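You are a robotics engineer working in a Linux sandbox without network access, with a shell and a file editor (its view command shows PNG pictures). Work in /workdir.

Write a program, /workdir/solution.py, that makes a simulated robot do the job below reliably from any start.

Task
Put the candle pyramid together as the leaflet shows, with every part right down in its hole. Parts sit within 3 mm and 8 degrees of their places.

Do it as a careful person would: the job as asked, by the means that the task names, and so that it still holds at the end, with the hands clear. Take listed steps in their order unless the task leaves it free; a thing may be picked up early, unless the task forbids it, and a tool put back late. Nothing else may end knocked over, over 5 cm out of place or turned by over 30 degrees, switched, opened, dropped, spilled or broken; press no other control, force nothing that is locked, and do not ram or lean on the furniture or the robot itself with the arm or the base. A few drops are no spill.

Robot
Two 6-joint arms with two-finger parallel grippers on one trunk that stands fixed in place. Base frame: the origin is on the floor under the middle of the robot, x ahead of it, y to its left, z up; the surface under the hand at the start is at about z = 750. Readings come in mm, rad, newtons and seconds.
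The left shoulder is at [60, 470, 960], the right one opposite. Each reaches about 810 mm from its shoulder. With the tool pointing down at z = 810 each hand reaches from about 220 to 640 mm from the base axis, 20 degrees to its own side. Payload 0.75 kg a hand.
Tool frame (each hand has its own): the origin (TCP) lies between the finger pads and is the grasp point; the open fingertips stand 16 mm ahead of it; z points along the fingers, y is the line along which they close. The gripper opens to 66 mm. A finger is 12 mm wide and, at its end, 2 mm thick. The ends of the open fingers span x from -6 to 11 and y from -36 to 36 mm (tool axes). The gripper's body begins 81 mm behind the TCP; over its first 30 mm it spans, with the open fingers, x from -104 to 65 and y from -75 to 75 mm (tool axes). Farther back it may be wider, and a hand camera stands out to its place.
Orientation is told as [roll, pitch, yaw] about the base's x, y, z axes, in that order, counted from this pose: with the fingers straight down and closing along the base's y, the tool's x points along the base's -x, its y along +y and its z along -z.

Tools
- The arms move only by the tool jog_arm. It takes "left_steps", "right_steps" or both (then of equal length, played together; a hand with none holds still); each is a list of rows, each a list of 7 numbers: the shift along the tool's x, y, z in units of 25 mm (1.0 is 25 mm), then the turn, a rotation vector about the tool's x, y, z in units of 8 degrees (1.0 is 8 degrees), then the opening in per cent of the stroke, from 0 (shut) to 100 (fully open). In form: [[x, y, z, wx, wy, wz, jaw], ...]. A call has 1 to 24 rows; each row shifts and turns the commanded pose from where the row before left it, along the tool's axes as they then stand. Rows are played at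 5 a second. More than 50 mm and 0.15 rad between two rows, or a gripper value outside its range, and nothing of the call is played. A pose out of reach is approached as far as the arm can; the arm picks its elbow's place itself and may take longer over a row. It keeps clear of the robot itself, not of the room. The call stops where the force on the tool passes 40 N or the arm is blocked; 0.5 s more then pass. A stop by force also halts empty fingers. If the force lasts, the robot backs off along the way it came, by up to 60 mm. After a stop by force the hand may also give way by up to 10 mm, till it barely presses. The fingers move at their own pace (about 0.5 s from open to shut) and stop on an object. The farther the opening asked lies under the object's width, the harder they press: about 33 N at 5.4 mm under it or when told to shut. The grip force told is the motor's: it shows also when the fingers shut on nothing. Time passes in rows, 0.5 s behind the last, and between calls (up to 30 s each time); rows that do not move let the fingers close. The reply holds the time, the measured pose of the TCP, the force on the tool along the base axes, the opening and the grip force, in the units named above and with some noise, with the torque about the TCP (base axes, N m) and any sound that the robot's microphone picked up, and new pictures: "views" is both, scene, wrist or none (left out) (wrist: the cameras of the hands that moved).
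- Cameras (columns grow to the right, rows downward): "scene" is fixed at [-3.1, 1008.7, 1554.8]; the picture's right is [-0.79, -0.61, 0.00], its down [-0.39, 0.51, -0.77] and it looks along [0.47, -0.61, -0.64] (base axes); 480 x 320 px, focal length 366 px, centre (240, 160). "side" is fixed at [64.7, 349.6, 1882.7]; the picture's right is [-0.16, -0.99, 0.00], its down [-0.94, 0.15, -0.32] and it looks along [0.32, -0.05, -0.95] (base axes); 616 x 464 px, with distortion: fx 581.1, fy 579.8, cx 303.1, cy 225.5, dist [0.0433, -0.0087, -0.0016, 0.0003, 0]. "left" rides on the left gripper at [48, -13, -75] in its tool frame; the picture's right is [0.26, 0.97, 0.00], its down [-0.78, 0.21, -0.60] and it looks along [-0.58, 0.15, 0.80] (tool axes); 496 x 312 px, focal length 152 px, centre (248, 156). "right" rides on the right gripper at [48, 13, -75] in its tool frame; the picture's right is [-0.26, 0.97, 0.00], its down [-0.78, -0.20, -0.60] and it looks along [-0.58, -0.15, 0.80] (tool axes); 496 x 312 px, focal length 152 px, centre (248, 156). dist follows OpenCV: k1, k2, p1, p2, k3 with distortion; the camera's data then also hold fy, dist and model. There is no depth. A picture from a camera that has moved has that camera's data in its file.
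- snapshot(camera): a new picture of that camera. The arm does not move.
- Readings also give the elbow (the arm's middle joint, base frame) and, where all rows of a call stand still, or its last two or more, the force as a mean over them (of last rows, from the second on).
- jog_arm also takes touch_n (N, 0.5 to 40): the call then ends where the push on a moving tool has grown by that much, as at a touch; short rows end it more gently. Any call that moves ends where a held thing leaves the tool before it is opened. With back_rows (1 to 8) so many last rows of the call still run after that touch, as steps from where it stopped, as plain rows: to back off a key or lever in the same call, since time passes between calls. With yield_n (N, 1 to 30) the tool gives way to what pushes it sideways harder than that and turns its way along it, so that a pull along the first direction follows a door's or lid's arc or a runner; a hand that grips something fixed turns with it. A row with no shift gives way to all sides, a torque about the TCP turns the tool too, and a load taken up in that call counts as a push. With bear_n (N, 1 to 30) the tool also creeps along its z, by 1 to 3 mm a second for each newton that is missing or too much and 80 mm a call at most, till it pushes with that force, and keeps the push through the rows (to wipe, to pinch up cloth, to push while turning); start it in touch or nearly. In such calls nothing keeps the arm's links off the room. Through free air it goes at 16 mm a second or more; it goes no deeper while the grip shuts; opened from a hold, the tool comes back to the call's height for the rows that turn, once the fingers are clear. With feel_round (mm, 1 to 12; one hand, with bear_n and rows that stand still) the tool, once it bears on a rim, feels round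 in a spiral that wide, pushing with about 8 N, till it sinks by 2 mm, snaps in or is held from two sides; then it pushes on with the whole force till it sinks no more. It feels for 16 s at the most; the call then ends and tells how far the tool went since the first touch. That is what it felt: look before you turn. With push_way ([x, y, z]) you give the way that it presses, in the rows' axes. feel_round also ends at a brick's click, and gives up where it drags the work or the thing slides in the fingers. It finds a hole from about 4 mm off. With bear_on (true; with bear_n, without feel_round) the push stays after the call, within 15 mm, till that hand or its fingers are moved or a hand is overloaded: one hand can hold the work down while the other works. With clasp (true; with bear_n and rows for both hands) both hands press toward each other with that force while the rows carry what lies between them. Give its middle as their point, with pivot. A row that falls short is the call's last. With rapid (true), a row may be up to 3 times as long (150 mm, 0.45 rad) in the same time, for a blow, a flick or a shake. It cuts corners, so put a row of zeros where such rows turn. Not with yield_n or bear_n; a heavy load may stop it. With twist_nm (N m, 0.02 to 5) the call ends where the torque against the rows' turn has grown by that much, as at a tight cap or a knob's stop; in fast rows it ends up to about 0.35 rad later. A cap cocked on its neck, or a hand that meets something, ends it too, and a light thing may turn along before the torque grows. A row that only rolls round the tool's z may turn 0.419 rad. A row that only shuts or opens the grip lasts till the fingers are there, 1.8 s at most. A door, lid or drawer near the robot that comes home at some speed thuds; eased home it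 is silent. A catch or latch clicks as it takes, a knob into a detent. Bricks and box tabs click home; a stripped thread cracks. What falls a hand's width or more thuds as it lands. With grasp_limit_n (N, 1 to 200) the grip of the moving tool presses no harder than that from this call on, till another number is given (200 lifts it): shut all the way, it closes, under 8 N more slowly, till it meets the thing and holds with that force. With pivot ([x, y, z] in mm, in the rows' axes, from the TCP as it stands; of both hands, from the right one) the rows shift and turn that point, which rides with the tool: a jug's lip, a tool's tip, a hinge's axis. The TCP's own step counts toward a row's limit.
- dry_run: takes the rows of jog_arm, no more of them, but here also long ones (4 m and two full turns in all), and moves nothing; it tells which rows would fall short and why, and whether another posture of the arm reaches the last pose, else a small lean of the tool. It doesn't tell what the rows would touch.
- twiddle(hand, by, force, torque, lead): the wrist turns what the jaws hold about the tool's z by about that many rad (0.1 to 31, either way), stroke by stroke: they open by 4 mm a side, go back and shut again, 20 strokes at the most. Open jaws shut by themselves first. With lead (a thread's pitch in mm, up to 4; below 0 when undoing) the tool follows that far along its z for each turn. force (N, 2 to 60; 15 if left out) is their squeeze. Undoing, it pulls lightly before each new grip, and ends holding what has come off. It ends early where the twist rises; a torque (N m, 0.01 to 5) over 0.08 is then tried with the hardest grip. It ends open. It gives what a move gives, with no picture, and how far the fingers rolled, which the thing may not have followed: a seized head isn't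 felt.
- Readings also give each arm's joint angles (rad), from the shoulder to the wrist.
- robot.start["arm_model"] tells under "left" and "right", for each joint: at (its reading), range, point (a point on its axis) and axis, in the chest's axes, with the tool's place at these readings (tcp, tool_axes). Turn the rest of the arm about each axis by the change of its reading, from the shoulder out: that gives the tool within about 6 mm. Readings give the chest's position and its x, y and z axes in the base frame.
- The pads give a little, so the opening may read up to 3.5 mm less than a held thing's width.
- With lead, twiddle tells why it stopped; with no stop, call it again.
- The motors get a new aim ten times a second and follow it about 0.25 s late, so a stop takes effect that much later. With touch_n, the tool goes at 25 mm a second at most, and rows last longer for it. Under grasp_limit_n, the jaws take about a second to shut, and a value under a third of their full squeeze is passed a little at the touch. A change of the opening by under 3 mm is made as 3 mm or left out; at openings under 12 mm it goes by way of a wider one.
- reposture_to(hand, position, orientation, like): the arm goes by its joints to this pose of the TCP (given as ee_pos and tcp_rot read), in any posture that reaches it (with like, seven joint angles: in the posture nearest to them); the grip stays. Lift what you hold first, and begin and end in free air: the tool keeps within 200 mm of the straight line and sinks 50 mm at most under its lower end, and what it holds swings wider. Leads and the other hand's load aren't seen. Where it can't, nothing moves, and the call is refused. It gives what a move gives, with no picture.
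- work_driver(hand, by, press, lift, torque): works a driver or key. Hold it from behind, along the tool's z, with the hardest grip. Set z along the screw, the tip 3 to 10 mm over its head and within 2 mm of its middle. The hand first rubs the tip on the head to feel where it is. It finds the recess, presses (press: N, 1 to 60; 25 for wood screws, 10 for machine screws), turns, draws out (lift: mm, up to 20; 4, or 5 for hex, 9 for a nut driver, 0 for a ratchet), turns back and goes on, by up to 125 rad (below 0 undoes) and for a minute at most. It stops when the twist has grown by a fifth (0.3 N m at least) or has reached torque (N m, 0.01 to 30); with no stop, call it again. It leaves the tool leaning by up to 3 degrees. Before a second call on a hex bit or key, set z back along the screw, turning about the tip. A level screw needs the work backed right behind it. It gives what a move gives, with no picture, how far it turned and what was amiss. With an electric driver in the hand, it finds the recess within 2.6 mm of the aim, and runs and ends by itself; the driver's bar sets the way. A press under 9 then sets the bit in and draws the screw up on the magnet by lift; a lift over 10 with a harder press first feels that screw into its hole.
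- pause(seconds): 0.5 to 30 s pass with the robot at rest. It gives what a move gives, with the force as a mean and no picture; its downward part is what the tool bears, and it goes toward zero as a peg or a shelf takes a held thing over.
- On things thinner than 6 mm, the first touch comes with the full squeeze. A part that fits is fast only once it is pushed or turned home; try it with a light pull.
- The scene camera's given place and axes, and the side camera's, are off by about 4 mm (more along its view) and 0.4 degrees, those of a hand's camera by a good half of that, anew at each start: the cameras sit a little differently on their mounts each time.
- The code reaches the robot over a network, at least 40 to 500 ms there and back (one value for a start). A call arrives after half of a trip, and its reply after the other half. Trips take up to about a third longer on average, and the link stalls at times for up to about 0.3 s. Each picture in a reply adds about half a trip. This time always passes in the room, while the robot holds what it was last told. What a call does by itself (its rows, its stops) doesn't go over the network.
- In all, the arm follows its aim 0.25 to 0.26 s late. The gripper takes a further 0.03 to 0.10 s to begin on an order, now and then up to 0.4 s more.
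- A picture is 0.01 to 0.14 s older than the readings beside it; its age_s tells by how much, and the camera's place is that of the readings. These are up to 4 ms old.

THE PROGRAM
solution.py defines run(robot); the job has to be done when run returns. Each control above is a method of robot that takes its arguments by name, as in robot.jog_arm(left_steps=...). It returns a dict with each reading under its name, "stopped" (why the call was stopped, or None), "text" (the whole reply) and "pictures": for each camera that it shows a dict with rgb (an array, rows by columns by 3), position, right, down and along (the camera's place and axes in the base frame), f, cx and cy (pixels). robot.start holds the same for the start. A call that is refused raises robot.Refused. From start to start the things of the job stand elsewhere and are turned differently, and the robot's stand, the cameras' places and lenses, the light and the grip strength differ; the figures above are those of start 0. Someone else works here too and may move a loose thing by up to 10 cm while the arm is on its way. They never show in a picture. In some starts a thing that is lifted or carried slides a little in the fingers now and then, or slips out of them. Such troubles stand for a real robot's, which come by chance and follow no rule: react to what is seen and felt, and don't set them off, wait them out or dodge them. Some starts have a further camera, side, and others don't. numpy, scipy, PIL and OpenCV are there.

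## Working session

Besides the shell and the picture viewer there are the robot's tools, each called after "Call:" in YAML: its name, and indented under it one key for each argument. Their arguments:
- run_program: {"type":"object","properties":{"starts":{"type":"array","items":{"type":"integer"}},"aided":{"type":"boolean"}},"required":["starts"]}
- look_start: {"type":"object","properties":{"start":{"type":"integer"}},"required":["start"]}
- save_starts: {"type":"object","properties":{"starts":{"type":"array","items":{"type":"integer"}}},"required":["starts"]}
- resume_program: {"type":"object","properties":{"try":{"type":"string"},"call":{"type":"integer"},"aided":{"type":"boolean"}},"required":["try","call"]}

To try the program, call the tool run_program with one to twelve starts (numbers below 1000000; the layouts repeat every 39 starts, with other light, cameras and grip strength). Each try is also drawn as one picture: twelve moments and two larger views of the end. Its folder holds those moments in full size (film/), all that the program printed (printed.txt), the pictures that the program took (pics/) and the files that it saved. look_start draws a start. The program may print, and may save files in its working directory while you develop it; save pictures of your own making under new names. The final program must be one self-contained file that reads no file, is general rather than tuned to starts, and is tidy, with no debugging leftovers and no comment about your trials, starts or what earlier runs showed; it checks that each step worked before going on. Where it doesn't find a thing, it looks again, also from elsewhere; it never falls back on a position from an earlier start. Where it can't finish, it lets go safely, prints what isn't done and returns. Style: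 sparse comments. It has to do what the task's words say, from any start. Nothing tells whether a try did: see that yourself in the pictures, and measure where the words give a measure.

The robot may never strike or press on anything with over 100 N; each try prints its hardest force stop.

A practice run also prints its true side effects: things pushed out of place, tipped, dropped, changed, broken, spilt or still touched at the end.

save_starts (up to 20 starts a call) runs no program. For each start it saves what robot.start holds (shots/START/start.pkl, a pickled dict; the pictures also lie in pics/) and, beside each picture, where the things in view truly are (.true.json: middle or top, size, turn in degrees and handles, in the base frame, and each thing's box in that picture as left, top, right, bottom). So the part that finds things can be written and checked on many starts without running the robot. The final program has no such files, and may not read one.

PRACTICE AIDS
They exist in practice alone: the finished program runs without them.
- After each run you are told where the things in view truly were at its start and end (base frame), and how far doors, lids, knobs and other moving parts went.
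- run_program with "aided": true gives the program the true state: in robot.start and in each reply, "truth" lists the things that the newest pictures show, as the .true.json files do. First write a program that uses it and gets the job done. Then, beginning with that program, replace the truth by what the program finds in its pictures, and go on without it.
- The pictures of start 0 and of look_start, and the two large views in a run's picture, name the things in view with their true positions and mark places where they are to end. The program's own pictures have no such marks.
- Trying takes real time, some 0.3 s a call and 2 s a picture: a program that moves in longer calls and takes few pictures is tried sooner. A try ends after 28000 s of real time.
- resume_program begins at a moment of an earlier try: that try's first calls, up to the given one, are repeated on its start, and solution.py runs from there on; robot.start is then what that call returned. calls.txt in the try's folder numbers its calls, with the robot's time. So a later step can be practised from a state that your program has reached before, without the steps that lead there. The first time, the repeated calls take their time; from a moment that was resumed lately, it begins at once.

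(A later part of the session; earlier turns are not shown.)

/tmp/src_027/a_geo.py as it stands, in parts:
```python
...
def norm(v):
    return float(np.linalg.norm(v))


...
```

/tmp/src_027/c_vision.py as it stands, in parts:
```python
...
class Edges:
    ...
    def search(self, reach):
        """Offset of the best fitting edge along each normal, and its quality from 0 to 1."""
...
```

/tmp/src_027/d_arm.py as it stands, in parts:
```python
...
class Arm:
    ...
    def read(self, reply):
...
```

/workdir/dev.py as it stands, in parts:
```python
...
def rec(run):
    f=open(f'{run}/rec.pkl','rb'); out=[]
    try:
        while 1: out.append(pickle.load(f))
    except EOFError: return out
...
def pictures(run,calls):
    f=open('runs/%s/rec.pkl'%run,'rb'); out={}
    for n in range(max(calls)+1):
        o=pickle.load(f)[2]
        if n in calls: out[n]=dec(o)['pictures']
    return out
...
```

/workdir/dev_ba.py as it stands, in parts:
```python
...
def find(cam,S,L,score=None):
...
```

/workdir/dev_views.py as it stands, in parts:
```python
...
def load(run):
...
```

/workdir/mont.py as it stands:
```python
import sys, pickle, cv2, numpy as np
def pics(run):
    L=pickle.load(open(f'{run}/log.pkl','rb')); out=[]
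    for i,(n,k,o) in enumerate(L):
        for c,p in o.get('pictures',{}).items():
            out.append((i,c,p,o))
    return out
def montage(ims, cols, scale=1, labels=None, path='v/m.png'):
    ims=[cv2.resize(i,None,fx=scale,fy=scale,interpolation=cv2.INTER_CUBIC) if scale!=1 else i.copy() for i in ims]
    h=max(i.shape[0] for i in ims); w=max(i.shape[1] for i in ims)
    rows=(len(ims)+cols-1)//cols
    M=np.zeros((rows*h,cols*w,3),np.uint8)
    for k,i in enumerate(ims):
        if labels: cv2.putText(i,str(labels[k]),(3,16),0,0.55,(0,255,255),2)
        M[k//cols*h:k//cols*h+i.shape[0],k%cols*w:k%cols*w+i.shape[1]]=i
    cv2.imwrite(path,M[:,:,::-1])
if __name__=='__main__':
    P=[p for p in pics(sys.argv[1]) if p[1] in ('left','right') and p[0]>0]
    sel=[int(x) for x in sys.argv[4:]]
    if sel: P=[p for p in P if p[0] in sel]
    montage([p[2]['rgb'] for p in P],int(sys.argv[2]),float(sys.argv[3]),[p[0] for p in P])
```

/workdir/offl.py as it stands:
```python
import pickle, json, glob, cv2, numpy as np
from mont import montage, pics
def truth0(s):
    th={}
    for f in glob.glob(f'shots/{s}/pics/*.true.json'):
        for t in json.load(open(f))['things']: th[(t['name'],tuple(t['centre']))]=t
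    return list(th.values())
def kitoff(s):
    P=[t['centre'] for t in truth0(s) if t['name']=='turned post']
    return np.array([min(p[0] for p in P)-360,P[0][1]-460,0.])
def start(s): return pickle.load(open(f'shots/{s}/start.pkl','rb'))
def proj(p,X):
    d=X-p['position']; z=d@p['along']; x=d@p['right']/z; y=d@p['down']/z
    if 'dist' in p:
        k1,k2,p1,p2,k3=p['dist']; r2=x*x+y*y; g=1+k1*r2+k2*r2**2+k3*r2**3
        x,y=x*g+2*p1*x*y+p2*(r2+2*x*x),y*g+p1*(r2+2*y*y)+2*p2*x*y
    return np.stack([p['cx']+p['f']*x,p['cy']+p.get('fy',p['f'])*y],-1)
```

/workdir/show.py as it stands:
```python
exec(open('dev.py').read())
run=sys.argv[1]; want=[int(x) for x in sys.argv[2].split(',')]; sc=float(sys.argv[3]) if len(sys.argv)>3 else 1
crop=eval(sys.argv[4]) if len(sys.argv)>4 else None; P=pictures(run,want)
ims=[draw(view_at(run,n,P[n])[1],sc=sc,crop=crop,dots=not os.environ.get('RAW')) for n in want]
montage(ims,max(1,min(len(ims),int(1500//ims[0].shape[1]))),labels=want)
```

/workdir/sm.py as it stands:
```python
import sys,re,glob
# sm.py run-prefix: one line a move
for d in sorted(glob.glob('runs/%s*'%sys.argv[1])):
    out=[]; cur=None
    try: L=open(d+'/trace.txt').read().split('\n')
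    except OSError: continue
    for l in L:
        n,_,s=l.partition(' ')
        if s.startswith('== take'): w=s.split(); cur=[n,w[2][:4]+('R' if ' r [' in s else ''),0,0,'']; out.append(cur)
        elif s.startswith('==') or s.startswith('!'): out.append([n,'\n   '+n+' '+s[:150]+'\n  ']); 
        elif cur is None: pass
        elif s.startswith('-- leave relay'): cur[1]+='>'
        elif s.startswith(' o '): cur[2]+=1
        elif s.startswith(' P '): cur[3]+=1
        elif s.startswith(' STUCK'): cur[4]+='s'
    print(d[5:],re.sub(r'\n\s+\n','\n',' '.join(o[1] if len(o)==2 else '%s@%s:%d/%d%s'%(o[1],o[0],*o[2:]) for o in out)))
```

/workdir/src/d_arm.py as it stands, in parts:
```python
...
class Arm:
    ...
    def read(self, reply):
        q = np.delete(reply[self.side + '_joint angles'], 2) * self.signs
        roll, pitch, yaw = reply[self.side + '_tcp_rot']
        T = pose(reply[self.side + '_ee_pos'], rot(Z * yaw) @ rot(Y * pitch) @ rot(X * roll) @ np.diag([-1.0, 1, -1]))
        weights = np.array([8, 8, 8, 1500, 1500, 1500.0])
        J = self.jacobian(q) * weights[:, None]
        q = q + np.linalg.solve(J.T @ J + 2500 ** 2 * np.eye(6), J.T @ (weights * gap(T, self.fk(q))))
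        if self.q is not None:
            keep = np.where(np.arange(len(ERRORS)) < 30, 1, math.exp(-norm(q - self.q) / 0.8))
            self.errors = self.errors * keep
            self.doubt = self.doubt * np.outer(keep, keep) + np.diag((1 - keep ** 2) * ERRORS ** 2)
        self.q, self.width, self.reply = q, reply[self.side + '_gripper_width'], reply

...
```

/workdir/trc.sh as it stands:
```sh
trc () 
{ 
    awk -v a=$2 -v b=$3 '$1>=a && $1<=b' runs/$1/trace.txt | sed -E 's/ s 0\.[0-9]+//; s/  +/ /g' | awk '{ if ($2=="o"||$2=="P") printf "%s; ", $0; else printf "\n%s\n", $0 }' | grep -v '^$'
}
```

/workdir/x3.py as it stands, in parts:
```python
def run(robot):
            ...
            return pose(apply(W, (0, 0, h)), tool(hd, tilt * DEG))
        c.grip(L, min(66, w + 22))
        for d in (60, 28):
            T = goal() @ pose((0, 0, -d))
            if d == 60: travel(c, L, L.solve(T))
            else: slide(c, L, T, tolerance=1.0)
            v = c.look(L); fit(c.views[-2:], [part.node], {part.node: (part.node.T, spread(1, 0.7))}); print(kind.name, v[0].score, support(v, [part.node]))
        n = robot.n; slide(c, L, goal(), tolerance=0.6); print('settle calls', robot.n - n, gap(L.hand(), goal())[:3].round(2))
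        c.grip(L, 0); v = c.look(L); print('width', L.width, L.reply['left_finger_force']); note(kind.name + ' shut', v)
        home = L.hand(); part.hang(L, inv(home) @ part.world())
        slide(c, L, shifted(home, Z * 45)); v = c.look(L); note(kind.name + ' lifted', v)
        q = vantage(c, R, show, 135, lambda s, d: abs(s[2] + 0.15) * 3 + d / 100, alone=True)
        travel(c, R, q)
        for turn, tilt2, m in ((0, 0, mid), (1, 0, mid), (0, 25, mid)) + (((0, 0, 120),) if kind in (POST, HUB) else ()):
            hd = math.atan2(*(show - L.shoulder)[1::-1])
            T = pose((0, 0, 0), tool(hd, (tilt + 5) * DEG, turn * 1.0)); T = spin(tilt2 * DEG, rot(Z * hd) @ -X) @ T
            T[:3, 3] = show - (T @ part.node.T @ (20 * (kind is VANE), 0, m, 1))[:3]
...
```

```bash
cd /workdir; python sm.py 027_start81 | head -30; . ./trc.sh; trc 027_start81 215 300
```

```text
027_start81 
   29 == survey 19 seated 0
   snow@29:2/1 fir@63:2/1 snow@99:5/1 post@146:2/1 post@177:2/1 post@212:3/1 
   260 ! TROUBLE the post is not where it was in seated
   264 ! TROUBLE the post is not where it was in seated
   266 ! forget post
   288 ! forget post
   290 == survey 19 seated 4
   post@290:2/1 post@323:2/2 
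   362 == drag [-69,0,0] from [526.1,242.4]
   385 == dragged [458.3,223.6] -4.21
   385 == drag [-1.2,18.8,0] from [458.3,223.6]
   406 == dragged [455.9,242.2] -4.35
   post@406:0/0 
   410 ! TROUBLE the post is not where it was in take>seize>reach>review>track_loose
   412 ! forget post
   448 == survey 19 seated 6
   448 == drag [-25.4,42.4,0] from [455.9,242.2]
   468 == dragged [432.8,284] -3.35
   post@468:0/0 
   472 ! TROUBLE the post is not where it was in take>seize>reach>review>track_loose
   474 ! forget post
   510 == survey 19 seated 6
   post@510:3/2s 
   518 ! unsure look 0.48
   520 ! unsure look 0.2
   530 ! unsure look 0.18
   533 ! unsure look 0.31
   557 ! NOT SEATED post [0.3,2.3,2.8] t 15.9 s 0.79
   557 ! TROUBLE the post is not right down in step>advance>carry_out
231 taken w 15.1 [0.7,-0.1,-0.3,-0.7,0.5,0.3]
231 -- leave final [-48,-48,5] tool 20 c 0
237 o [-0.4,0.4,31.1] t 0.3; 247 o [1.2,0.8,19.4] t 0.8; 253 o [0.7,0,19.7] t 0.6; 255 P [-0.4,0.5,10.7] t 0.5; 
257 sunk [-1.1,-0.2,-0.3]
260 ! TROUBLE the post is not where it was in seated
264 ! TROUBLE the post is not where it was in seated
266 ! forget post
288 ! forget post
290 == survey 19 seated 4
290 == take post l [74,170,5] tilt 1 g [0,118] 20 tool 20 c 0 t 418 wall 692 65 base [-8.1,-3.5]
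```

```bash
cd /workdir; sed -n 250,266p runs/027_start81/calls.txt | cut -c1-100; python show.py 027_start81 "237,253,255,260,264" 1.0 2>&1 | tail -3
```

```text
250 355.8 s jog_arm
251 357.0 s jog_arm
252 358.3 s jog_arm
253 358.4 s snapshot
254 360.3 s jog_arm
255 360.4 s snapshot
256 362.0 s jog_arm
257 363.5 s jog_arm
258 364.9 s jog_arm
259 367.3 s jog_arm
260 367.4 s snapshot
261 369.1 s reposture_to
262 374.6 s jog_arm
263 376.6 s jog_arm
264 376.8 s snapshot
265 377.2 s snapshot
266 377.4 s snapshot
```

View /workdir/v/m.png

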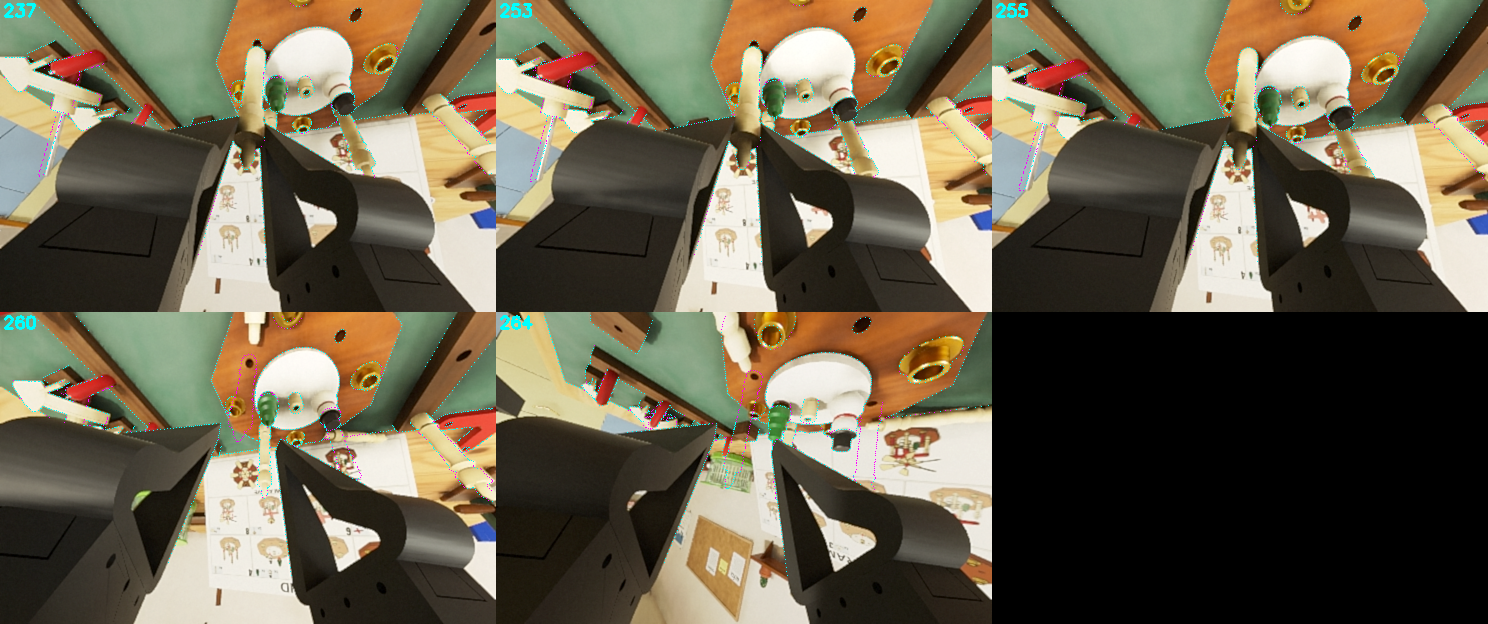

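```bash
cd /workdir; cat > t82.py <<'E'
from dev import *
run,a,b=sys.argv[1],int(sys.argv[2]),int(sys.argv[3]); side=sys.argv[4] if len(sys.argv)>4 else 'left'
f=open('runs/%s/rec.pkl'%run,'rb')
for n in range(b+1):
    name,k,o=pickle.load(f)
    if n>=a and isinstance(o,dict) and side+'_ee_pos' in o:
        t=o['text']; i=t.find('sound'); 
        print(n,name,len(k.get(side+'_steps',[])),'t%.1f'%o['time'],np.array(o[side+'_ee_pos']),'F',np.array(o[side+'_force']),'M',np.array(o[side+'_moment']),'w',o[side+'_gripper_width'],o[side+'_finger_force'],o.get('stopped'),[l for l in t.split('\n') if 'sound' in l or 'hear' in l or 'thud' in l])
E
python t82.py 027_start81 250 263; grep "== take" runs/027_start81/trace.txt | head -8 | sed -E 's/ g .* base/ base/'; echo; python sm.py 026_start54 | head -12
```

```text
250 jog_arm 3 t355.8 [475.5 186.  914.9] F [-0.6  1.1 -0.8] M [-0.02 -0.03 -0.02] w 15.1 33.0 None []
251 jog_arm 3 t357.0 [475.  185.3 915. ] F [-0.9  0.9 -1. ] M [-0.03 -0.07  0.06] w 15.1 33.0 None []
252 jog_arm 3 t358.3 [475.4 185.8 915.2] F [-0.3  0.6 -0.8] M [-0.01  0.02 -0.01] w 15.1 33.0 None []
254 jog_arm 5 t360.3 [474.3 186.3 906.1] F [-0.6  0.   0.5] M [-0.11 -0.11  0.  ] w 15.1 32.9 None []
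256 jog_arm 4 t362.0 [474.3 186.  900. ] F [ 0.8 -0.2 -2.1] M [-0.05 -0.14  0.02] w 15.1 33.2 None []
257 jog_arm 4 t363.5 [473.6 186.4 895. ] F [-0.3  0.3  0.1] M [ 0.   -0.13 -0.02] w 15.1 32.7 None []
258 jog_arm 3 t364.9 [473.8 187.1 895.3] F [ 0.  -0.3  0. ] M [ 0.   -0.02  0.  ] w 38.0 0.1 None []
259 jog_arm 9 t367.3 [462.8 194.5 931.6] F [ 0.7  0.2 -0.1] M [0.04 0.05 0.  ] w 38.0 0.1 None []
261 reposture_to 0 t369.1 [463.  194.4 931.8] F [ 0.8 -1.1  0. ] M [-0.02  0.04  0.  ] w 38.0 0.1 None []
262 jog_arm 24 t374.6 [420.3 237.5 924.3] F [ 2.3 -0.3 -0.2] M [-0.02  0.04 -0.01] w 38.0 0.1 None []
263 jog_arm 7 t376.6 [418.3 237.3 884.8] F [ 0.9 -0.4  0.4] M [0.01 0.   0.02] w 38.0 0.0 None []
29 == take snow disc l [-187,-102,0] tilt 22 base [0,0]
63 == take fir l [-39,212,0] tilt 3 base [-0.4,0.1]
99 == take snowman l [-74,131,0] tilt 1 base [-0.4,0.3]
146 == take post l [-166,170,5] tilt 1 base [-0.5,0.2]
177 == take post l [-86,170,5] tilt 1 base [-0.9,0.3]
212 == take post l [-4,170,5] tilt 1 base [-0.8,0]
290 == take post l [74,170,5] tilt 1 base [-8.1,-3.5]
323 == take post l [-78,-40,33] tilt 99 base [-8.9,-3.6]

026_start54 
   29 == survey 19 seated 0
   snow@29:3/1 fir@72:7/2 snow@143:3/1 post@183:5/1 post@246:2/1 post@279:2/1 post@313:2/1 
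   349 ! TROUBLE the post is not where it was in seated
   353 ! TROUBLE the post is not where it was in seated
   355 ! forget post
   376 ! forget fir
   378 == survey 19 seated 5
   fir@378:4/1 post@417:0/0 
   425 ! replan
   post@425:0/0 
   433 ! replan
```

```bash
cd /workdir; python - <<'E'
from dev import *
f=open('runs/027_start81/rec.pkl','rb')
for n in range(262):
    name,k,o=pickle.load(f)
    if n in (258,259): print(o['text']); print([x for x in o if x not in('text',)])
import collections,re
for d in sorted(glob.glob('runs/027_*')+glob.glob('runs/026_*')):
    f=open(d+'/rec.pkl','rb'); n=0; out=[]
    try:
        while 1:
            name,k,o=pickle.load(f)
            if isinstance(o,dict):
                for l in o.get('text','').split('\n'):
                    if re.search('thud|click|sound|heard|crack|knock',l): out.append((n,l[:60]))
            n+=1
    except EOFError: pass
    print(d,out)
E
```

```text
time: 364.9
left_ee_pos: [473.8, 187.1, 895.3]
left_tcp_rot: [0.089, -0.34, -0.619]
left_force: [0.0, -0.3, 0.0]
left_mean force: [-0.05, 0.1, -0.33]
left_moment: [0.0, -0.02, 0.0]
left_gripper_width: 38.0
left_finger_force: 0.1
left_joint angles: [0.637, 0.38, 0.0, 1.655, -0.136, 0.775, 0.115]
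left_elbow: [194.0, 371.0, 1217.0]
right_ee_pos: [296.1, -529.2, 1062.2]
right_tcp_rot: [-0.087, 0.04, 0.021]
right_force: [0.1, -0.8, -0.6]
right_mean force: [0.04, 0.34, -0.01]
right_moment: [-0.04, 0.04, 0.01]
right_gripper_width: 66.1
right_finger_force: 0.1
right_joint angles: [-0.169, -0.368, 0.0, 1.939, -0.094, 1.595, -0.194]
right_elbow: [8.1, -461.1, 1261.2]
left joints allow a turn about the tool's z of: [3.142, -2.967]
chest position: [0.2, 0.0, 959.9]
chest axes: [[1.0, 0.0, 0.0], [0.0, 1.0, 0.0], [0.0, 0.0, 1.0]]
['stopped', 'time', 'left_ee_pos', 'left_tcp_rot', 'left_force', 'left_mean force', 'left_moment', 'left_gripper_width', 'left_finger_force', 'left_joint angles', 'left_elbow', 'right_ee_pos', 'right_tcp_rot', 'right_force', 'right_mean force', 'right_moment', 'right_gripper_width', 'right_finger_force', 'right_joint angles', 'right_elbow', "left joints allow a turn about the tool's z of", 'chest position', 'chest axes', 'truth', 'pictures']
time: 367.3
left_ee_pos: [462.8, 194.5, 931.6]
left_tcp_rot: [0.091, -0.339, -0.618]
left_force: [0.7, 0.2, -0.1]
left_moment: [0.04, 0.05, 0.0]
left_gripper_width: 38.0
left_finger_force: 0.1
left_joint angles: [0.641, 0.291, 0.0, 1.658, -0.129, 0.86, 0.105]
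left_elbow: [175.1, 383.9, 1230.2]
right_ee_pos: [296.1, -529.2, 1062.2]
right_tcp_rot: [-0.087, 0.04, 0.021]
right_force: [0.2, 0.1, 0.7]
right_moment: [0.03, -0.01, -0.01]
right_gripper_width: 66.1
right_finger_force: 0.1
right_joint angles: [-0.169, -0.368, 0.0, 1.939, -0.094, 1.595, -0.194]
right_elbow: [8.1, -461.1, 1261.2]
left joints allow a turn about the tool's z of: [3.142, -2.967]
chest position: [0.2, 0.0, 959.9]
chest axes: [[1.0, 0.0, 0.0], [0.0, 1.0, 0.0], [0.0, 0.0, 1.0]]
['stopped', 'time', 'left_ee_pos', 'left_tcp_rot', 'left_force', 'left_moment', 'left_gripper_width', 'left_finger_force', 'left_joint angles', 'left_elbow', 'right_ee_pos', 'right_tcp_rot', 'right_force', 'right_moment', 'right_gripper_width', 'right_finger_force', 'right_joint angles', 'right_elbow', "left joints allow a turn about the tool's z of", 'chest position', 'chest axes', 'truth', 'pictures']
runs/026_start41 []
runs/026_start42 []
runs/026_start48 []
runs/026_start51 [(947, 'heard: thud, thud')]
runs/026_start54 []
runs/026_start55 []
runs/026_start60 []
runs/026_start64 []
runs/026_start68 []
runs/026_start70 []
runs/026_start72 []
runs/026_start73 []
runs/027_start104 []
runs/027_start109 []
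runs/027_start111 []
runs/027_start78 []
runs/027_start81 []
runs/027_start85 []
runs/027_start87 []
runs/027_start90 []
runs/027_start92 []
runs/027_start93 []
runs/027_start94 []
runs/027_start99 [(1263, 'heard: thud')]
```

```bash
cd /workdir; . ./trc.sh; trc 026_start54 325 356; python t82.py 026_start54 341 349; for s in 90 93; do python sm.py 027_start$s | grep -B2 -A3 "post is not"; done
```

```text
329 taken w 15.2 [0.6,0,-0.2,-0.6,0.2,0.2]
329 -- leave final [-48,48,5] tool 20 c 0
335 o [-1.9,1.2,29.6] t 0.2; 342 o [0.2,0.5,20.1] t 0.8; 344 P [-0.5,0.5,11.1] t 0.1; 
346 sunk [-1.2,0.7,0.3]
349 ! TROUBLE the post is not where it was in seated
353 ! TROUBLE the post is not where it was in seated
355 ! forget post
341 jog_arm 3 t491.5 [475.6 337.7 916. ] F [ 0.3 -0.3 -0.4] M [-0.02  0.    0.  ] w 15.2 22.7 None []
343 jog_arm 5 t493.7 [474.9 338.1 907.3] F [0.6 0.5 0.2] M [-0.04  0.1  -0.02] w 15.2 22.5 None []
345 jog_arm 4 t495.7 [475.5 337.8 901.4] F [-0.6 -0.9 -0.8] M [-0.11 -0.06 -0.03] w 15.2 22.9 None []
346 jog_arm 4 t497.2 [474.4 338.2 896.2] F [0.2 0.  0.5] M [-0.01  0.1   0.02] w 15.2 23.0 None []
347 jog_arm 3 t498.8 [474.5 338.4 896.3] F [-0.1  0.9  0. ] M [-0.01 -0.03  0.  ] w 38.2 0.2 None []
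348 jog_arm 9 t501.3 [460.9 342.6 933.4] F [ 0.3  0.7 -0.2] M [ 0.02  0.   -0.02] w 38.2 0.1 None []
   hub>@29:4/1 snow@84:2/1 fir@123:2/1 snow@156:3/1 post@193:2/1 post@235:3/2 post@285:2/1 post@315:0/0 
   333 ! stopped stopped in row 10 (left hand): the held thing left the tool; the commanded pose is now the measured one
   333 ! TROUBLE the post is not where it was in approach>reach>travel>follow>play
   335 ! forget post
   358 == survey 19 seated 6
   post>@358:1/0 post@391:2/1 
   snow@29:3/1 fir@73:2/1 snow@106:2/1 post@137:3/1 
   178 ! unsure look 0.53
   178 ! TROUBLE the post is not where it was in seated
   182 ! unsure look 0.49
   182 ! TROUBLE the post is not where it was in seated
   184 ! kit moved [520.6,289.8]
   184 ! forget post
   205 ! forget snowman
```

```bash
cd /workdir; cat > t83.py <<'E'
from dev import *
run,a,b,names=sys.argv[1],int(sys.argv[2]),int(sys.argv[3]),sys.argv[4].split(',')
f=open('runs/%s/rec.pkl'%run,'rb'); last=None
for n in range(b+1):
    name,k,o=pickle.load(f)
    if n>=a and isinstance(o,dict):
        s=' | '.join('%s %s y%s t%s'%(t['name'][:8],np.round(t['centre'],1).tolist(),t.get('yaw'),t.get('tilt')) for t in o.get('truth') or [] if any(x in t['name'] for x in names))
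        if s and s!=last: print(n,name[:4],s)
        last=s or last
E
python t83.py 027_start81 236 266 post,base; echo; python t83.py 026_start54 335 354 post,base; echo;  . ./trc.sh; trc 027_start93 137 184;  python t83.py 027_start93 160 184 post,base; python t82.py 027_start93 165 178
```

```text
236 jog_ turned p [573.0, 192.0, 838.0] y-108.0 t0 | turned p [573.0, 288.0, 838.0] y-99.0 t0 | turned p [476.0, 192.0, 870.0] y-111.0 t0 | turned p [600.0, 410.0, 838.0] y-90.0 t0
238 jog_ turned p [573.0, 192.0, 838.0] y-108.0 t0 | turned p [573.0, 288.0, 838.0] y-99.0 t0 | turned p [477.0, 191.0, 856.0] y-111.0 t1 | turned p [600.0, 410.0, 838.0] y-90.0 t0
239 jog_ turned p [573.0, 192.0, 838.0] y-108.0 t0 | turned p [573.0, 288.0, 838.0] y-99.0 t0 | turned p [478.0, 191.0, 858.0] y-111.0 t1 | turned p [600.0, 410.0, 838.0] y-90.0 t0
240 jog_ turned p [573.0, 192.0, 838.0] y-108.0 t0 | turned p [573.0, 288.0, 838.0] y-99.0 t0 | turned p [477.0, 191.0, 858.0] y-111.0 t1 | turned p [600.0, 410.0, 838.0] y-90.0 t0
242 jog_ turned p [573.0, 192.0, 838.0] y-108.0 t0 | turned p [573.0, 288.0, 838.0] y-99.0 t0 | turned p [478.0, 191.0, 858.0] y-111.0 t1 | turned p [600.0, 410.0, 838.0] y-90.0 t0
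244 jog_ turned p [573.0, 192.0, 838.0] y-108.0 t0 | turned p [573.0, 288.0, 838.0] y-99.0 t0 | turned p [477.0, 191.0, 858.0] y-111.0 t1 | turned p [600.0, 410.0, 838.0] y-90.0 t0
245 jog_ turned p [573.0, 192.0, 838.0] y-108.0 t0 | turned p [573.0, 288.0, 838.0] y-99.0 t0 | turned p [478.0, 192.0, 858.0] y-111.0 t1 | turned p [600.0, 410.0, 838.0] y-90.0 t0
248 jog_ turned p [573.0, 192.0, 838.0] y-108.0 t0 | turned p [573.0, 288.0, 838.0] y-99.0 t0 | turned p [478.0, 191.0, 858.0] y-111.0 t1 | turned p [600.0, 410.0, 838.0] y-90.0 t0
249 jog_ turned p [573.0, 192.0, 838.0] y-108.0 t0 | turned p [573.0, 288.0, 838.0] y-99.0 t0 | turned p [478.0, 192.0, 858.0] y-111.0 t1 | turned p [600.0, 410.0, 838.0] y-90.0 t0
250 jog_ turned p [573.0, 192.0, 838.0] y-108.0 t0 | turned p [573.0, 288.0, 838.0] y-99.0 t0 | turned p [478.0, 191.0, 858.0] y-111.0 t1 | turned p [600.0, 410.0, 838.0] y-90.0 t0
251 jog_ turned p [573.0, 192.0, 838.0] y-108.0 t0 | turned p [573.0, 288.0, 838.0] y-99.0 t0 | turned p [477.0, 190.0, 858.0] y-111.0 t1 | turned p [600.0, 410.0, 838.0] y-90.0 t0
252 jog_ turned p [573.0, 192.0, 838.0] y-108.0 t0 | turned p [573.0, 288.0, 838.0] y-99.0 t0 | turned p [478.0, 191.0, 859.0] y-111.0 t1 | turned p [600.0, 410.0, 838.0] y-90.0 t0
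254 jog_ turned p [573.0, 192.0, 838.0] y-108.0 t0 | turned p [573.0, 288.0, 838.0] y-99.0 t0 | turned p [476.0, 192.0, 850.0] y-110.0 t1 | turned p [600.0, 410.0, 838.0] y-90.0 t0
256 jog_ turned p [573.0, 192.0, 838.0] y-108.0 t0 | turned p [573.0, 288.0, 838.0] y-99.0 t0 | turned p [476.0, 192.0, 844.0] y-110.0 t1 | turned p [600.0, 410.0, 838.0] y-90.0 t0
257 jog_ turned p [573.0, 192.0, 838.0] y-108.0 t0 | turned p [573.0, 288.0, 838.0] y-99.0 t0 | turned p [476.0, 192.0, 839.0] y-110.0 t1 | turned p [600.0, 410.0, 838.0] y-90.0 t0
258 jog_ turned p [575.0, 187.0, 839.0] y-3.0 t4 | turned p [576.0, 286.0, 839.0] y-107.0 t1 | turned p [477.0, 192.0, 839.0] y13.0 t0 | turned p [600.0, 410.0, 838.0] y-90.0 t0
259 jog_ turned p [564.0, 188.0, 839.0] y-2.0 t1 | turned p [626.0, 340.0, 778.0] y-161.0 t104 | turned p [380.0, 219.0, 785.0] y-102.0 t98 | turned p [600.0, 410.0, 838.0] y-90.0 t0
260 snap turned p [565.0, 188.0, 839.0] y-2.0 t1 | turned p [626.0, 340.0, 778.0] y-161.0 t104 | turned p [380.0, 219.0, 785.0] y-102.0 t98 | turned p [600.0, 410.0, 838.0] y-90.0 t0
261 repo turned p [565.0, 187.0, 839.0] y-2.0 t1 | turned p [626.0, 340.0, 778.0] y-161.0 t104 | turned p [380.0, 219.0, 785.0] y-102.0 t98 | turned p [600.0, 410.0, 838.0] y-90.0 t0

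335 snap turned p [475.0, 339.0, 868.0] y-110.0 t0 | turned p [476.0, 242.0, 838.0] y-121.0 t0 | turned p [573.0, 338.0, 838.0] y-100.0 t0 | turned p [573.0, 242.0, 838.0] y-121.0 t0
336 jog_ turned p [478.0, 338.0, 858.0] y-110.0 t1 | turned p [476.0, 242.0, 838.0] y-121.0 t0 | turned p [573.0, 338.0, 838.0] y-100.0 t0 | turned p [573.0, 242.0, 838.0] y-121.0 t0
337 jog_ turned p [479.0, 338.0, 859.0] y-110.0 t1 | turned p [476.0, 242.0, 838.0] y-121.0 t0 | turned p [573.0, 338.0, 838.0] y-100.0 t0 | turned p [573.0, 242.0, 838.0] y-121.0 t0
338 jog_ turned p [478.0, 337.0, 858.0] y-110.0 t1 | turned p [476.0, 242.0, 838.0] y-121.0 t0 | turned p [573.0, 338.0, 838.0] y-100.0 t0 | turned p [573.0, 242.0, 838.0] y-121.0 t0
339 jog_ turned p [478.0, 339.0, 858.0] y-110.0 t1 | turned p [476.0, 242.0, 838.0] y-121.0 t0 | turned p [573.0, 338.0, 838.0] y-100.0 t0 | turned p [573.0, 242.0, 838.0] y-121.0 t0
340 jog_ turned p [478.0, 338.0, 858.0] y-110.0 t1 | turned p [476.0, 242.0, 838.0] y-121.0 t0 | turned p [573.0, 338.0, 838.0] y-100.0 t0 | turned p [573.0, 242.0, 838.0] y-121.0 t0
343 jog_ turned p [476.0, 338.0, 849.0] y-110.0 t0 | turned p [476.0, 242.0, 838.0] y-121.0 t0 | turned p [573.0, 338.0, 838.0] y-100.0 t0 | turned p [573.0, 242.0, 838.0] y-121.0 t0
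345 jog_ turned p [477.0, 338.0, 844.0] y-110.0 t0 | turned p [476.0, 242.0, 838.0] y-121.0 t0 | turned p [573.0, 338.0, 838.0] y-100.0 t0 | turned p [573.0, 242.0, 838.0] y-121.0 t0
346 jog_ turned p [476.0, 339.0, 839.0] y-110.0 t1 | turned p [476.0, 242.0, 838.0] y-121.0 t0 | turned p [573.0, 338.0, 838.0] y-100.0 t0 | turned p [573.0, 242.0, 838.0] y-121.0 t0
347 jog_ turned p [484.0, 274.0, 805.0] y26.0 t85 | turned p [478.0, 245.0, 839.0] y-76.0 t2 | turned p [575.0, 337.0, 842.0] y-115.0 t0 | turned p [574.0, 242.0, 840.0] y-115.0 t1
348 jog_ turned p [478.0, 269.0, 802.0] y42.0 t89 | turned p [475.0, 240.0, 839.0] y-65.0 t0 | turned p [637.0, 316.0, 810.0] y176.0 t70 | turned p [571.0, 234.0, 839.0] y-106.0 t1
349 snap turned p [478.0, 269.0, 802.0] y42.0 t89 | turned p [476.0, 240.0, 839.0] y-81.0 t0 | turned p [637.0, 316.0, 810.0] y176.0 t70 | turned p [570.0, 234.0, 839.0] y-106.0 t1
350 repo turned p [478.0, 269.0, 802.0] y42.0 t89 | turned p [476.0, 240.0, 838.0] y-81.0 t0 | turned p [637.0, 316.0, 810.0] y176.0 t70 | turned p [571.0, 233.0, 838.0] y-106.0 t0

137 seated snowman [0.4,0,0] t 0.7
137 == take post l [74,170,5] tilt 0 g [0,118] 20 tool 20 c 0 t 250 wall 434 38 base [-0.4,-0.2]
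159 taken w 15.2 [-0.3,-0.2,-0.3,-0.5,0.7,0.2]
159 -- leave final [48,-48,5] tool 20 c 0
165 o [2,0.2,30.7] t 0.3; 167 o [0.7,-0.1,18.7] t 0.4; 171 o [0.1,0.3,20.1] t 0.5; 173 P [-0.5,0.3,10.1] t 0.1; 
175 sunk [0,0.1,-0.1]
178 ! unsure look 0.53
178 ! TROUBLE the post is not where it was in seated
182 ! unsure look 0.49
182 ! TROUBLE the post is not where it was in seated
184 ! kit moved [520.6,289.8]
184 ! forget post
160 repo turned p [360.0, 460.0, 838.0] y-90.0 t0 | turned p [440.0, 460.0, 838.0] y-90.0 t0 | turned p [520.0, 460.0, 838.0] y-90.0 t0 | turned p [601.0, 459.0, 860.0] y-90.0 t1
161 jog_ turned p [360.0, 460.0, 838.0] y-90.0 t0 | turned p [440.0, 460.0, 838.0] y-90.0 t0 | turned p [520.0, 460.0, 838.0] y-90.0 t0 | turned p [570.0, 239.0, 898.0] y-111.0 t0
163 repo turned p [360.0, 460.0, 838.0] y-90.0 t0 | turned p [440.0, 460.0, 838.0] y-90.0 t0 | turned p [520.0, 460.0, 838.0] y-90.0 t0 | turned p [571.0, 239.0, 898.0] y-111.0 t1
164 jog_ turned p [360.0, 460.0, 838.0] y-90.0 t0 | turned p [440.0, 460.0, 838.0] y-90.0 t0 | turned p [520.0, 460.0, 838.0] y-90.0 t0 | turned p [574.0, 242.0, 869.0] y-111.0 t1
166 jog_ turned p [360.0, 460.0, 838.0] y-90.0 t0 | turned p [440.0, 460.0, 838.0] y-90.0 t0 | turned p [520.0, 460.0, 838.0] y-90.0 t0 | turned p [573.0, 242.0, 857.0] y-111.0 t1
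167 snap turned p [360.0, 460.0, 838.0] y-90.0 t0 | turned p [440.0, 460.0, 838.0] y-90.0 t0 | turned p [520.0, 460.0, 838.0] y-90.0 t0 | turned p [574.0, 241.0, 857.0] y-111.0 t1
169 jog_ turned p [360.0, 460.0, 838.0] y-90.0 t0 | turned p [440.0, 460.0, 838.0] y-90.0 t0 | turned p [520.0, 460.0, 838.0] y-90.0 t0 | turned p [573.0, 241.0, 857.0] y-111.0 t1
170 jog_ turned p [360.0, 460.0, 838.0] y-90.0 t0 | turned p [440.0, 460.0, 838.0] y-90.0 t0 | turned p [520.0, 460.0, 838.0] y-90.0 t0 | turned p [573.0, 242.0, 859.0] y-111.0 t1
172 jog_ turned p [360.0, 460.0, 838.0] y-90.0 t0 | turned p [440.0, 460.0, 838.0] y-90.0 t0 | turned p [520.0, 460.0, 838.0] y-90.0 t0 | turned p [572.0, 242.0, 849.0] y-111.0 t1
174 jog_ turned p [360.0, 460.0, 838.0] y-90.0 t0 | turned p [440.0, 460.0, 838.0] y-90.0 t0 | turned p [520.0, 460.0, 838.0] y-90.0 t0 | turned p [572.0, 242.0, 843.0] y-110.0 t1
175 jog_ turned p [360.0, 460.0, 838.0] y-90.0 t0 | turned p [440.0, 460.0, 838.0] y-90.0 t0 | turned p [520.0, 460.0, 838.0] y-90.0 t0 | turned p [572.0, 242.0, 839.0] y-110.0 t1
176 jog_ turned p [360.0, 459.0, 839.0] y-90.0 t1 | turned p [440.0, 459.0, 839.0] y-90.0 t1 | turned p [520.0, 459.0, 839.0] y-90.0 t1 | turned p [553.0, 197.0, 864.0] y-85.0 t59
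177 jog_ turned p [360.0, 459.0, 838.0] y-90.0 t0 | turned p [440.0, 458.0, 838.0] y-90.0 t0 | turned p [520.0, 458.0, 838.0] y-90.0 t0 | turned p [413.0, 166.0, 770.0] y140.0 t90
166 jog_arm 5 t297.6 [572.2 240.5 915.1] F [-0.2  0.  -0.4] M [-0.04  0.01  0.02] w 15.2 23.0 None []
168 jog_arm 3 t299.8 [572.3 240.4 915.3] F [ 0.7 -0.4 -0.8] M [ 0.01 -0.01  0.03] w 15.2 22.5 None []
169 jog_arm 3 t301.4 [572.2 240.4 914.9] F [-0.5  0.4 -0.3] M [-0.02 -0.02  0.  ] w 15.2 23.4 None []
170 jog_arm 3 t302.9 [571.9 240.5 916.4] F [-0.6  0.8  1.1] M [-0.01  0.02 -0.01] w 15.2 23.5 None []
172 jog_arm 5 t305.4 [570.6 240.8 906.3] F [ 0.   0.3 -0.3] M [0.01 0.05 0.03] w 15.2 23.0 None []
174 jog_arm 4 t308.0 [571.6 240.3 901. ] F [0.3 0.6 0.1] M [-0.01  0.01 -0.02] w 15.2 23.5 None []
175 jog_arm 4 t309.8 [571.2 240.7 896.2] F [-0.7 -0.5 -1.1] M [-0.03  0.03 -0.01] w 15.2 23.1 None []
176 jog_arm 3 t311.5 [581.9 252.2 923.3] F [-0.2  2.3  6.5] M [-0.22  0.23  0.09] w 38.4 0.2 None []
177 jog_arm 9 t314.2 [567.4 255.6 959.6] F [-2.1  0.7 -1.2] M [ 0.01 -0.01 -0.01] w 38.4 0.1 None []
```

```bash
cd /workdir; cat > t84.py <<'E'
from dev import *
import re
out=[]
for d in sorted(glob.glob('runs/02[2-9]_*')+glob.glob('runs/03*_*')):
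    if not os.path.exists(d+'/trace.txt') or not os.path.exists(d+'/rec.pkl'): continue
    f=open(d+'/rec.pkl','rb'); T=[]
    try:
        while 1:
            name,k,o=pickle.load(f)
            T.append((name,{a:b for a,b in k.items()} if k else {},{a:b for a,b in o.items() if a!='pictures' and a!='text'} if isinstance(o,dict) else {}))
    except EOFError: pass
    pickle.dump(T,open('/tmp/light_%s.pkl'%os.path.basename(d),'wb'))
E
python t84.py; ls -la /tmp/light_* | wc -l
cat > t85.py <<'E'
import pickle,glob,numpy as np,re,sys
for f in sorted(glob.glob('/tmp/light_*.pkl')):
    T=pickle.load(open(f,'rb')); run=f[11:-4]; tr=open('runs/%s/trace.txt'%run).read().split('\n')
    kind=None
    for i,l in enumerate(tr):
        if '== take' in l: kind=l.split()[3]
        if '-- leave' in l: final='final' in l
        if ' sunk' in l and kind==sys.argv[1] and final and not re.search(' [oP] ',tr[i+1]):
            n=int(l.split()[0])
            if n+2>=len(T) or not T[n][2].get('truth'): continue
            g=lambda m:[t for t in T[m][2].get('truth') or [] if sys.argv[2] in t['name']]
            a,b,c=g(n),g(n+1),g(n+2)
            if len(a)!=len(b): print(run,n,'len'); continue
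            ch=[];held=None
            side='left' if 'left_steps' in T[n+1][1] else 'right'
            for t in a:
                u=min(b,key=lambda u:np.linalg.norm(np.subtract(u['centre'],t['centre'])))
                ch.append((np.linalg.norm(np.subtract(u['centre'],t['centre'])),abs((u['yaw']-t['yaw']+180)%360-180)))
            h=int(np.argmin([np.linalg.norm(np.subtract(t['centre'][:2],T[n][2][side+'_ee_pos'][:2])) for t in a]))
            big=max(x[0] for x in ch)>3.5 or max(x[1] for x in ch)>8
            print(run,n,l.split()[2],'z',a[h]['centre'][2],'t',a[h]['tilt'],'yaw',a[h]['yaw'],'grip',T[n][2][side+'_finger_force'],'->',np.round(ch[h]),np.round(np.max(ch,0)),'JOLT' if big else '')
E
python t85.py post post > o1.txt; wc -l o1.txt; grep JOLT o1.txt; awk '{print $5}' o1.txt | sort | uniq -c; awk '{print substr($1,1,3),$5}' o1.txt | sort | uniq -c
```

```text
36
135 o1.txt
024_start22 479 [0.2,-0.3,0.7] z 841.0 t 0 yaw -109.0 grip 31.7 -> [3. 7.] [95. 17.] JOLT
026_start54 346 [-1.2,0.7,0.3] z 839.0 t 1 yaw -110.0 grip 23.0 -> [ 74. 136.] [ 74. 136.] JOLT
027_start81 257 [-1.1,-0.2,-0.3] z 839.0 t 1 yaw -110.0 grip 32.7 -> [  1. 123.] [  5. 123.] JOLT
027_start93 175 [0,0.1,-0.1] z 839.0 t 1 yaw -110.0 grip 23.1 -> [55. 25.] [55. 25.] JOLT
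      1 838.0
    104 839.0
     22 840.0
      8 841.0
      4 023 839.0
      4 023 841.0
      7 024 839.0
      5 024 840.0
      3 024 841.0
     19 025 839.0
      5 025 840.0
      1 026 838.0
     34 026 839.0
      4 026 840.0
     40 027 839.0
      8 027 840.0
      1 027 841.0
```

```bash
cd /workdir; sort -k9,9n o1.txt | awk '{printf "%s/t%s/z%s%s ", $9,$7,substr($5,3,1),($NF=="JOLT"?"***":"")}' | fold -w 220; echo; grep 024_start22 o1.txt; python t83.py 024_start22 478 483 post; for k in "candle candle" "fir fir" "snowman snowman" "snow disc" "hub hub" "cross cross"; do python t85.py $k > o2.txt; echo $k $(wc -l < o2.txt); grep JOLT o2.txt | head -8; done
```

```text
-121.0/t1/z0 -121.0/t0/z0 -121.0/t1/z9 -121.0/t0/z9 -121.0/t1/z9 -121.0/t1/z9 -121.0/t0/z9 -121.0/t0/z0 -121.0/t1/z0 -121.0/t0/z9 -120.0/t0/z1 -120.0/t0/z0 -120.0/t0/z9 -120.0/t0/z9 -120.0/t1/z0 -119.0/t0/z1 -119.0/t0/z0
 -119.0/t1/z9 -118.0/t0/z0 -112.0/t0/z9 -112.0/t0/z9 -112.0/t0/z0 -111.0/t0/z9 -111.0/t0/z9 -111.0/t1/z9 -111.0/t0/z9 -111.0/t1/z9 -111.0/t1/z9 -111.0/t0/z9 -111.0/t1/z9 -110.0/t0/z9 -110.0/t1/z1 -110.0/t1/z9 -110.0/t0/z
9 -110.0/t1/z9 -110.0/t1/z9*** -110.0/t1/z0 -110.0/t0/z0 -110.0/t1/z9*** -110.0/t1/z9 -110.0/t1/z9 -110.0/t1/z9*** -110.0/t0/z9 -110.0/t0/z9 -109.0/t0/z1 -109.0/t0/z1*** -109.0/t0/z9 -109.0/t0/z9 -109.0/t1/z9 -109.0/t0/z
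9 -109.0/t1/z9 -109.0/t0/z0 -109.0/t0/z8 -109.0/t0/z9 -109.0/t0/z9 -109.0/t1/z9 -109.0/t1/z9 -109.0/t0/z9 -109.0/t0/z9 -109.0/t1/z0 -109.0/t0/z9 -109.0/t0/z9 -109.0/t1/z9 -109.0/t0/z9 -109.0/t0/z9 -108.0/t1/z0 -108.0/t1/
z9 -108.0/t0/z9 -108.0/t1/z9 -108.0/t0/z9 -108.0/t1/z9 -108.0/t1/z9 -107.0/t1/z1 -107.0/t1/z9 -104.0/t1/z9 -104.0/t0/z9 -104.0/t0/z9 -104.0/t1/z9 -104.0/t0/z9 -103.0/t0/z9 -103.0/t1/z9 -103.0/t0/z9 -103.0/t1/z9 -102.0/t0
/z9 -102.0/t1/z0 -102.0/t1/z9 -102.0/t0/z9 -102.0/t0/z9 -101.0/t0/z9 -100.0/t0/z9 -100.0/t0/z0 -100.0/t0/z9 -100.0/t0/z9 -100.0/t1/z9 -100.0/t0/z9 -100.0/t0/z9 -100.0/t0/z1 -99.0/t1/z9 -99.0/t0/z9 -99.0/t1/z9 -99.0/t0/z9
 -99.0/t0/z9 -99.0/t0/z0 -99.0/t1/z9 -99.0/t1/z0 -99.0/t1/z9 -99.0/t0/z9 -99.0/t1/z9 -99.0/t0/z0 -99.0/t0/z9 -99.0/t0/z9 -99.0/t1/z0 -99.0/t0/z9 -99.0/t1/z9 -99.0/t0/z9 -99.0/t0/z9 -99.0/t0/z9 -99.0/t0/z9 -99.0/t0/z0 -99
.0/t1/z9 -99.0/t1/z9 -99.0/t0/z9 -99.0/t1/z9 -99.0/t0/z9 -99.0/t1/z0 -99.0/t0/z9 -98.0/t0/z9 -98.0/t0/z9 -97.0/t0/z1 -87.0/t0/z9 -86.0/t1/z9 -14.0/t1/z9 41.0/t3/z9 116.0/t1/z9 131.0/t1/z9 
024_start22 233 [-0.9,0.7,0.9] z 841.0 t 1 yaw -110.0 grip 32.0 -> [2. 0.] [2. 0.] 
024_start22 303 [0.8,0.4,0.6] z 840.0 t 0 yaw -100.0 grip 31.9 -> [1. 0.] [1. 0.] 
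024_start22 422 [-0.1,-0.2,0.9] z 841.0 t 0 yaw -120.0 grip 31.5 -> [2. 0.] [2. 0.] 
024_start22 479 [0.2,-0.3,0.7] z 841.0 t 0 yaw -109.0 grip 31.7 -> [3. 7.] [95. 17.] JOLT
024_start22 1878 [0,2.7,-0.8] z 839.0 t 3 yaw 41.0 grip 32.3 -> [2. 2.] [2. 2.] 
478 jog_ turned p [476.0, 338.0, 841.0] y-109.0 t1 | turned p [572.0, 339.0, 838.0] y-100.0 t0 | turned p [476.0, 242.0, 838.0] y-120.0 t0 | turned p [572.0, 242.0, 838.0] y-110.0 t0
479 jog_ turned p [476.0, 338.0, 841.0] y-109.0 t0 | turned p [572.0, 339.0, 838.0] y-100.0 t0 | turned p [476.0, 242.0, 838.0] y-120.0 t0 | turned p [572.0, 242.0, 838.0] y-110.0 t0
480 jog_ turned p [478.0, 339.0, 839.0] y-102.0 t1 | turned p [571.0, 335.0, 839.0] y-117.0 t3 | turned p [546.0, 148.0, 770.0] y-95.0 t90 | turned p [571.0, 239.0, 839.0] y-115.0 t1
481 jog_ turned p [562.0, 356.0, 790.0] y88.0 t90 | turned p [585.0, 338.0, 838.0] y-67.0 t0 | turned p [546.0, 148.0, 770.0] y-95.0 t90 | turned p [616.0, 173.0, 780.0] y-106.0 t104
candle candle 11
024_start0 575 [-0.8,-0.6,0.7] z 823.0 t 1 yaw 9.0 grip 32.8 -> [4. 0.] [4. 0.] JOLT
fir fir 8
snowman snowman 25
snow disc 34
024_start0 63 [-0.2,0,0.6] z 797.0 t 2 yaw 72.0 grip 33.3 -> [4. 0.] [4. 0.] JOLT
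hub hub 31
cross cross 31Traceback (most recent call last):
  File "/workdir/t85.py", line 19, in <module>
    h=int(np.argmin([np.linalg.norm(np.subtract(t['centre'][:2],T[n][2][side+'_ee_pos'][:2])) for t in a]))
                                                                ~~~~~~~^^^^^^^^^^^^^^^^
KeyError: 'left_ee_pos'
Traceback (most recent call last):
  File "/workdir/t85.py", line 19, in <module>
    h=int(np.argmin([np.linalg.norm(np.subtract(t['centre'][:2],T[n][2][side+'_ee_pos'][:2])) for t in a]))
                                                                ~~~~~~~^^^^^^^^^^^^^^^^
KeyError: 'left_ee_pos'
Traceback (most recent call last):
  File "/workdir/t85.py", line 19, in <module>
    h=int(np.argmin([np.linalg.norm(np.subtract(t['centre'][:2],T[n][2][side+'_ee_pos'][:2])) for t in a]))
                                                                ~~~~~~~^^^^^^^^^^^^^^^^
KeyError: 'left_ee_pos'
```

```bash
cd /workdir; cp solution.py /tmp/solution_027.py; python - <<'E'
import pickle
T=pickle.load(open('/tmp/light_027_start81.pkl','rb'))
for n in (256,257,258): print(T[n][0],T[n][1])
print([t for t in T[257][2]['truth'] if 'post' in t['name'] or 'base' in t['name']][:2]); print(sorted(set(t['name'] for t in T[257][2]['truth'])))
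E
cat > solution.py <<'E'
import numpy as np
def posts(o): return [t for t in o.get('truth') or [] if 'post' in t['name']]
def say(tag,o):
    print(tag,o['time'],o['left_ee_pos'],o['left_gripper_width'],o['left_force'],' | '.join('%s y%d t%d'%(np.round(t['centre']).astype(int).tolist(),t['yaw'],t['tilt']) for t in posts(o)))
def run(robot):
    o=robot.jog_arm(left_steps=[[0]*7]*3,views='wrist'); say('wait',o)
    for k in range(12):
        o=robot.jog_arm(left_steps=[[0]*6+[57.9]]*3); say('open',o)
        o=robot.jog_arm(left_steps=[[0]*6+[57.9]]*1); say('    ',o)
        if any(t['tilt']>10 for t in posts(o)): return
        o=robot.jog_arm(left_steps=[[0]*7]*3); say('shut',o)
E
```

```text
jog_arm {'left_steps': [[0.26761129853892274, 0.04089659525900743, 0.37585203131548495, 0.03416703142718716, 0.11881058714778166, -0.008349765375167465, 0.0], [0.03836400218371636, 0.004541049218637454, 0.09559421782399567, 0.029524865674605202, -0.008993101291801558, -0.010877889961767334, 0.0], [0.0, 0.0, 0.0, 0.0, 0.0, 0.0, 0.0], [-0.2229447989818618, -0.04366480545672403, -0.30294729920025476, -0.0034318108128820364, -0.12514462605131646, -0.0029659717792027756, 0.0]]}
jog_arm {'left_steps': [[0.26574296951336235, 0.013828115191795404, 0.40996673690660373, -0.0006869562726530562, 0.12443757586345804, 0.010193356472045775, 0.0], [0.035156184328052405, 0.009267753271660694, 0.07843628880691085, 0.009383755504828494, 0.0006747945158644447, -0.0023232753883622543, 0.0], [0.0, 0.0, 0.0, 0.0, 0.0, 0.0, 0.0], [-0.22565948215061327, -0.044122464005863546, -0.30097415671416, -0.0033790468184593625, -0.12490815725960484, -0.002632444909195504, 0.0]]}
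jog_arm {'left_steps': [[0, 0, 0, 0, 0, 0, 57.87878787878788], [0, 0, 0, 0, 0, 0, 57.87878787878788], [0, 0, 0, 0, 0, 0, 57.87878787878788]]}
[{'name': 'turned post', 'centre': [573.0, 192.0, 838.0], 'size': [17.0, 16.0, 143.0], 'yaw': -108.0, 'tilt': 0, 'foot_top_z': [767.0, 910.0]}, {'name': 'turned post', 'centre': [573.0, 288.0, 838.0], 'size': [17.0, 16.0, 143.0], 'yaw': -99.0, 'tilt': 0, 'foot_top_z': [767.0, 910.0]}]
['cross frame', 'hub shaft', 'pyramid candle', 'snow disc', 'turned post', 'wooden fir', 'wooden snowman', 'wooden vane']
```

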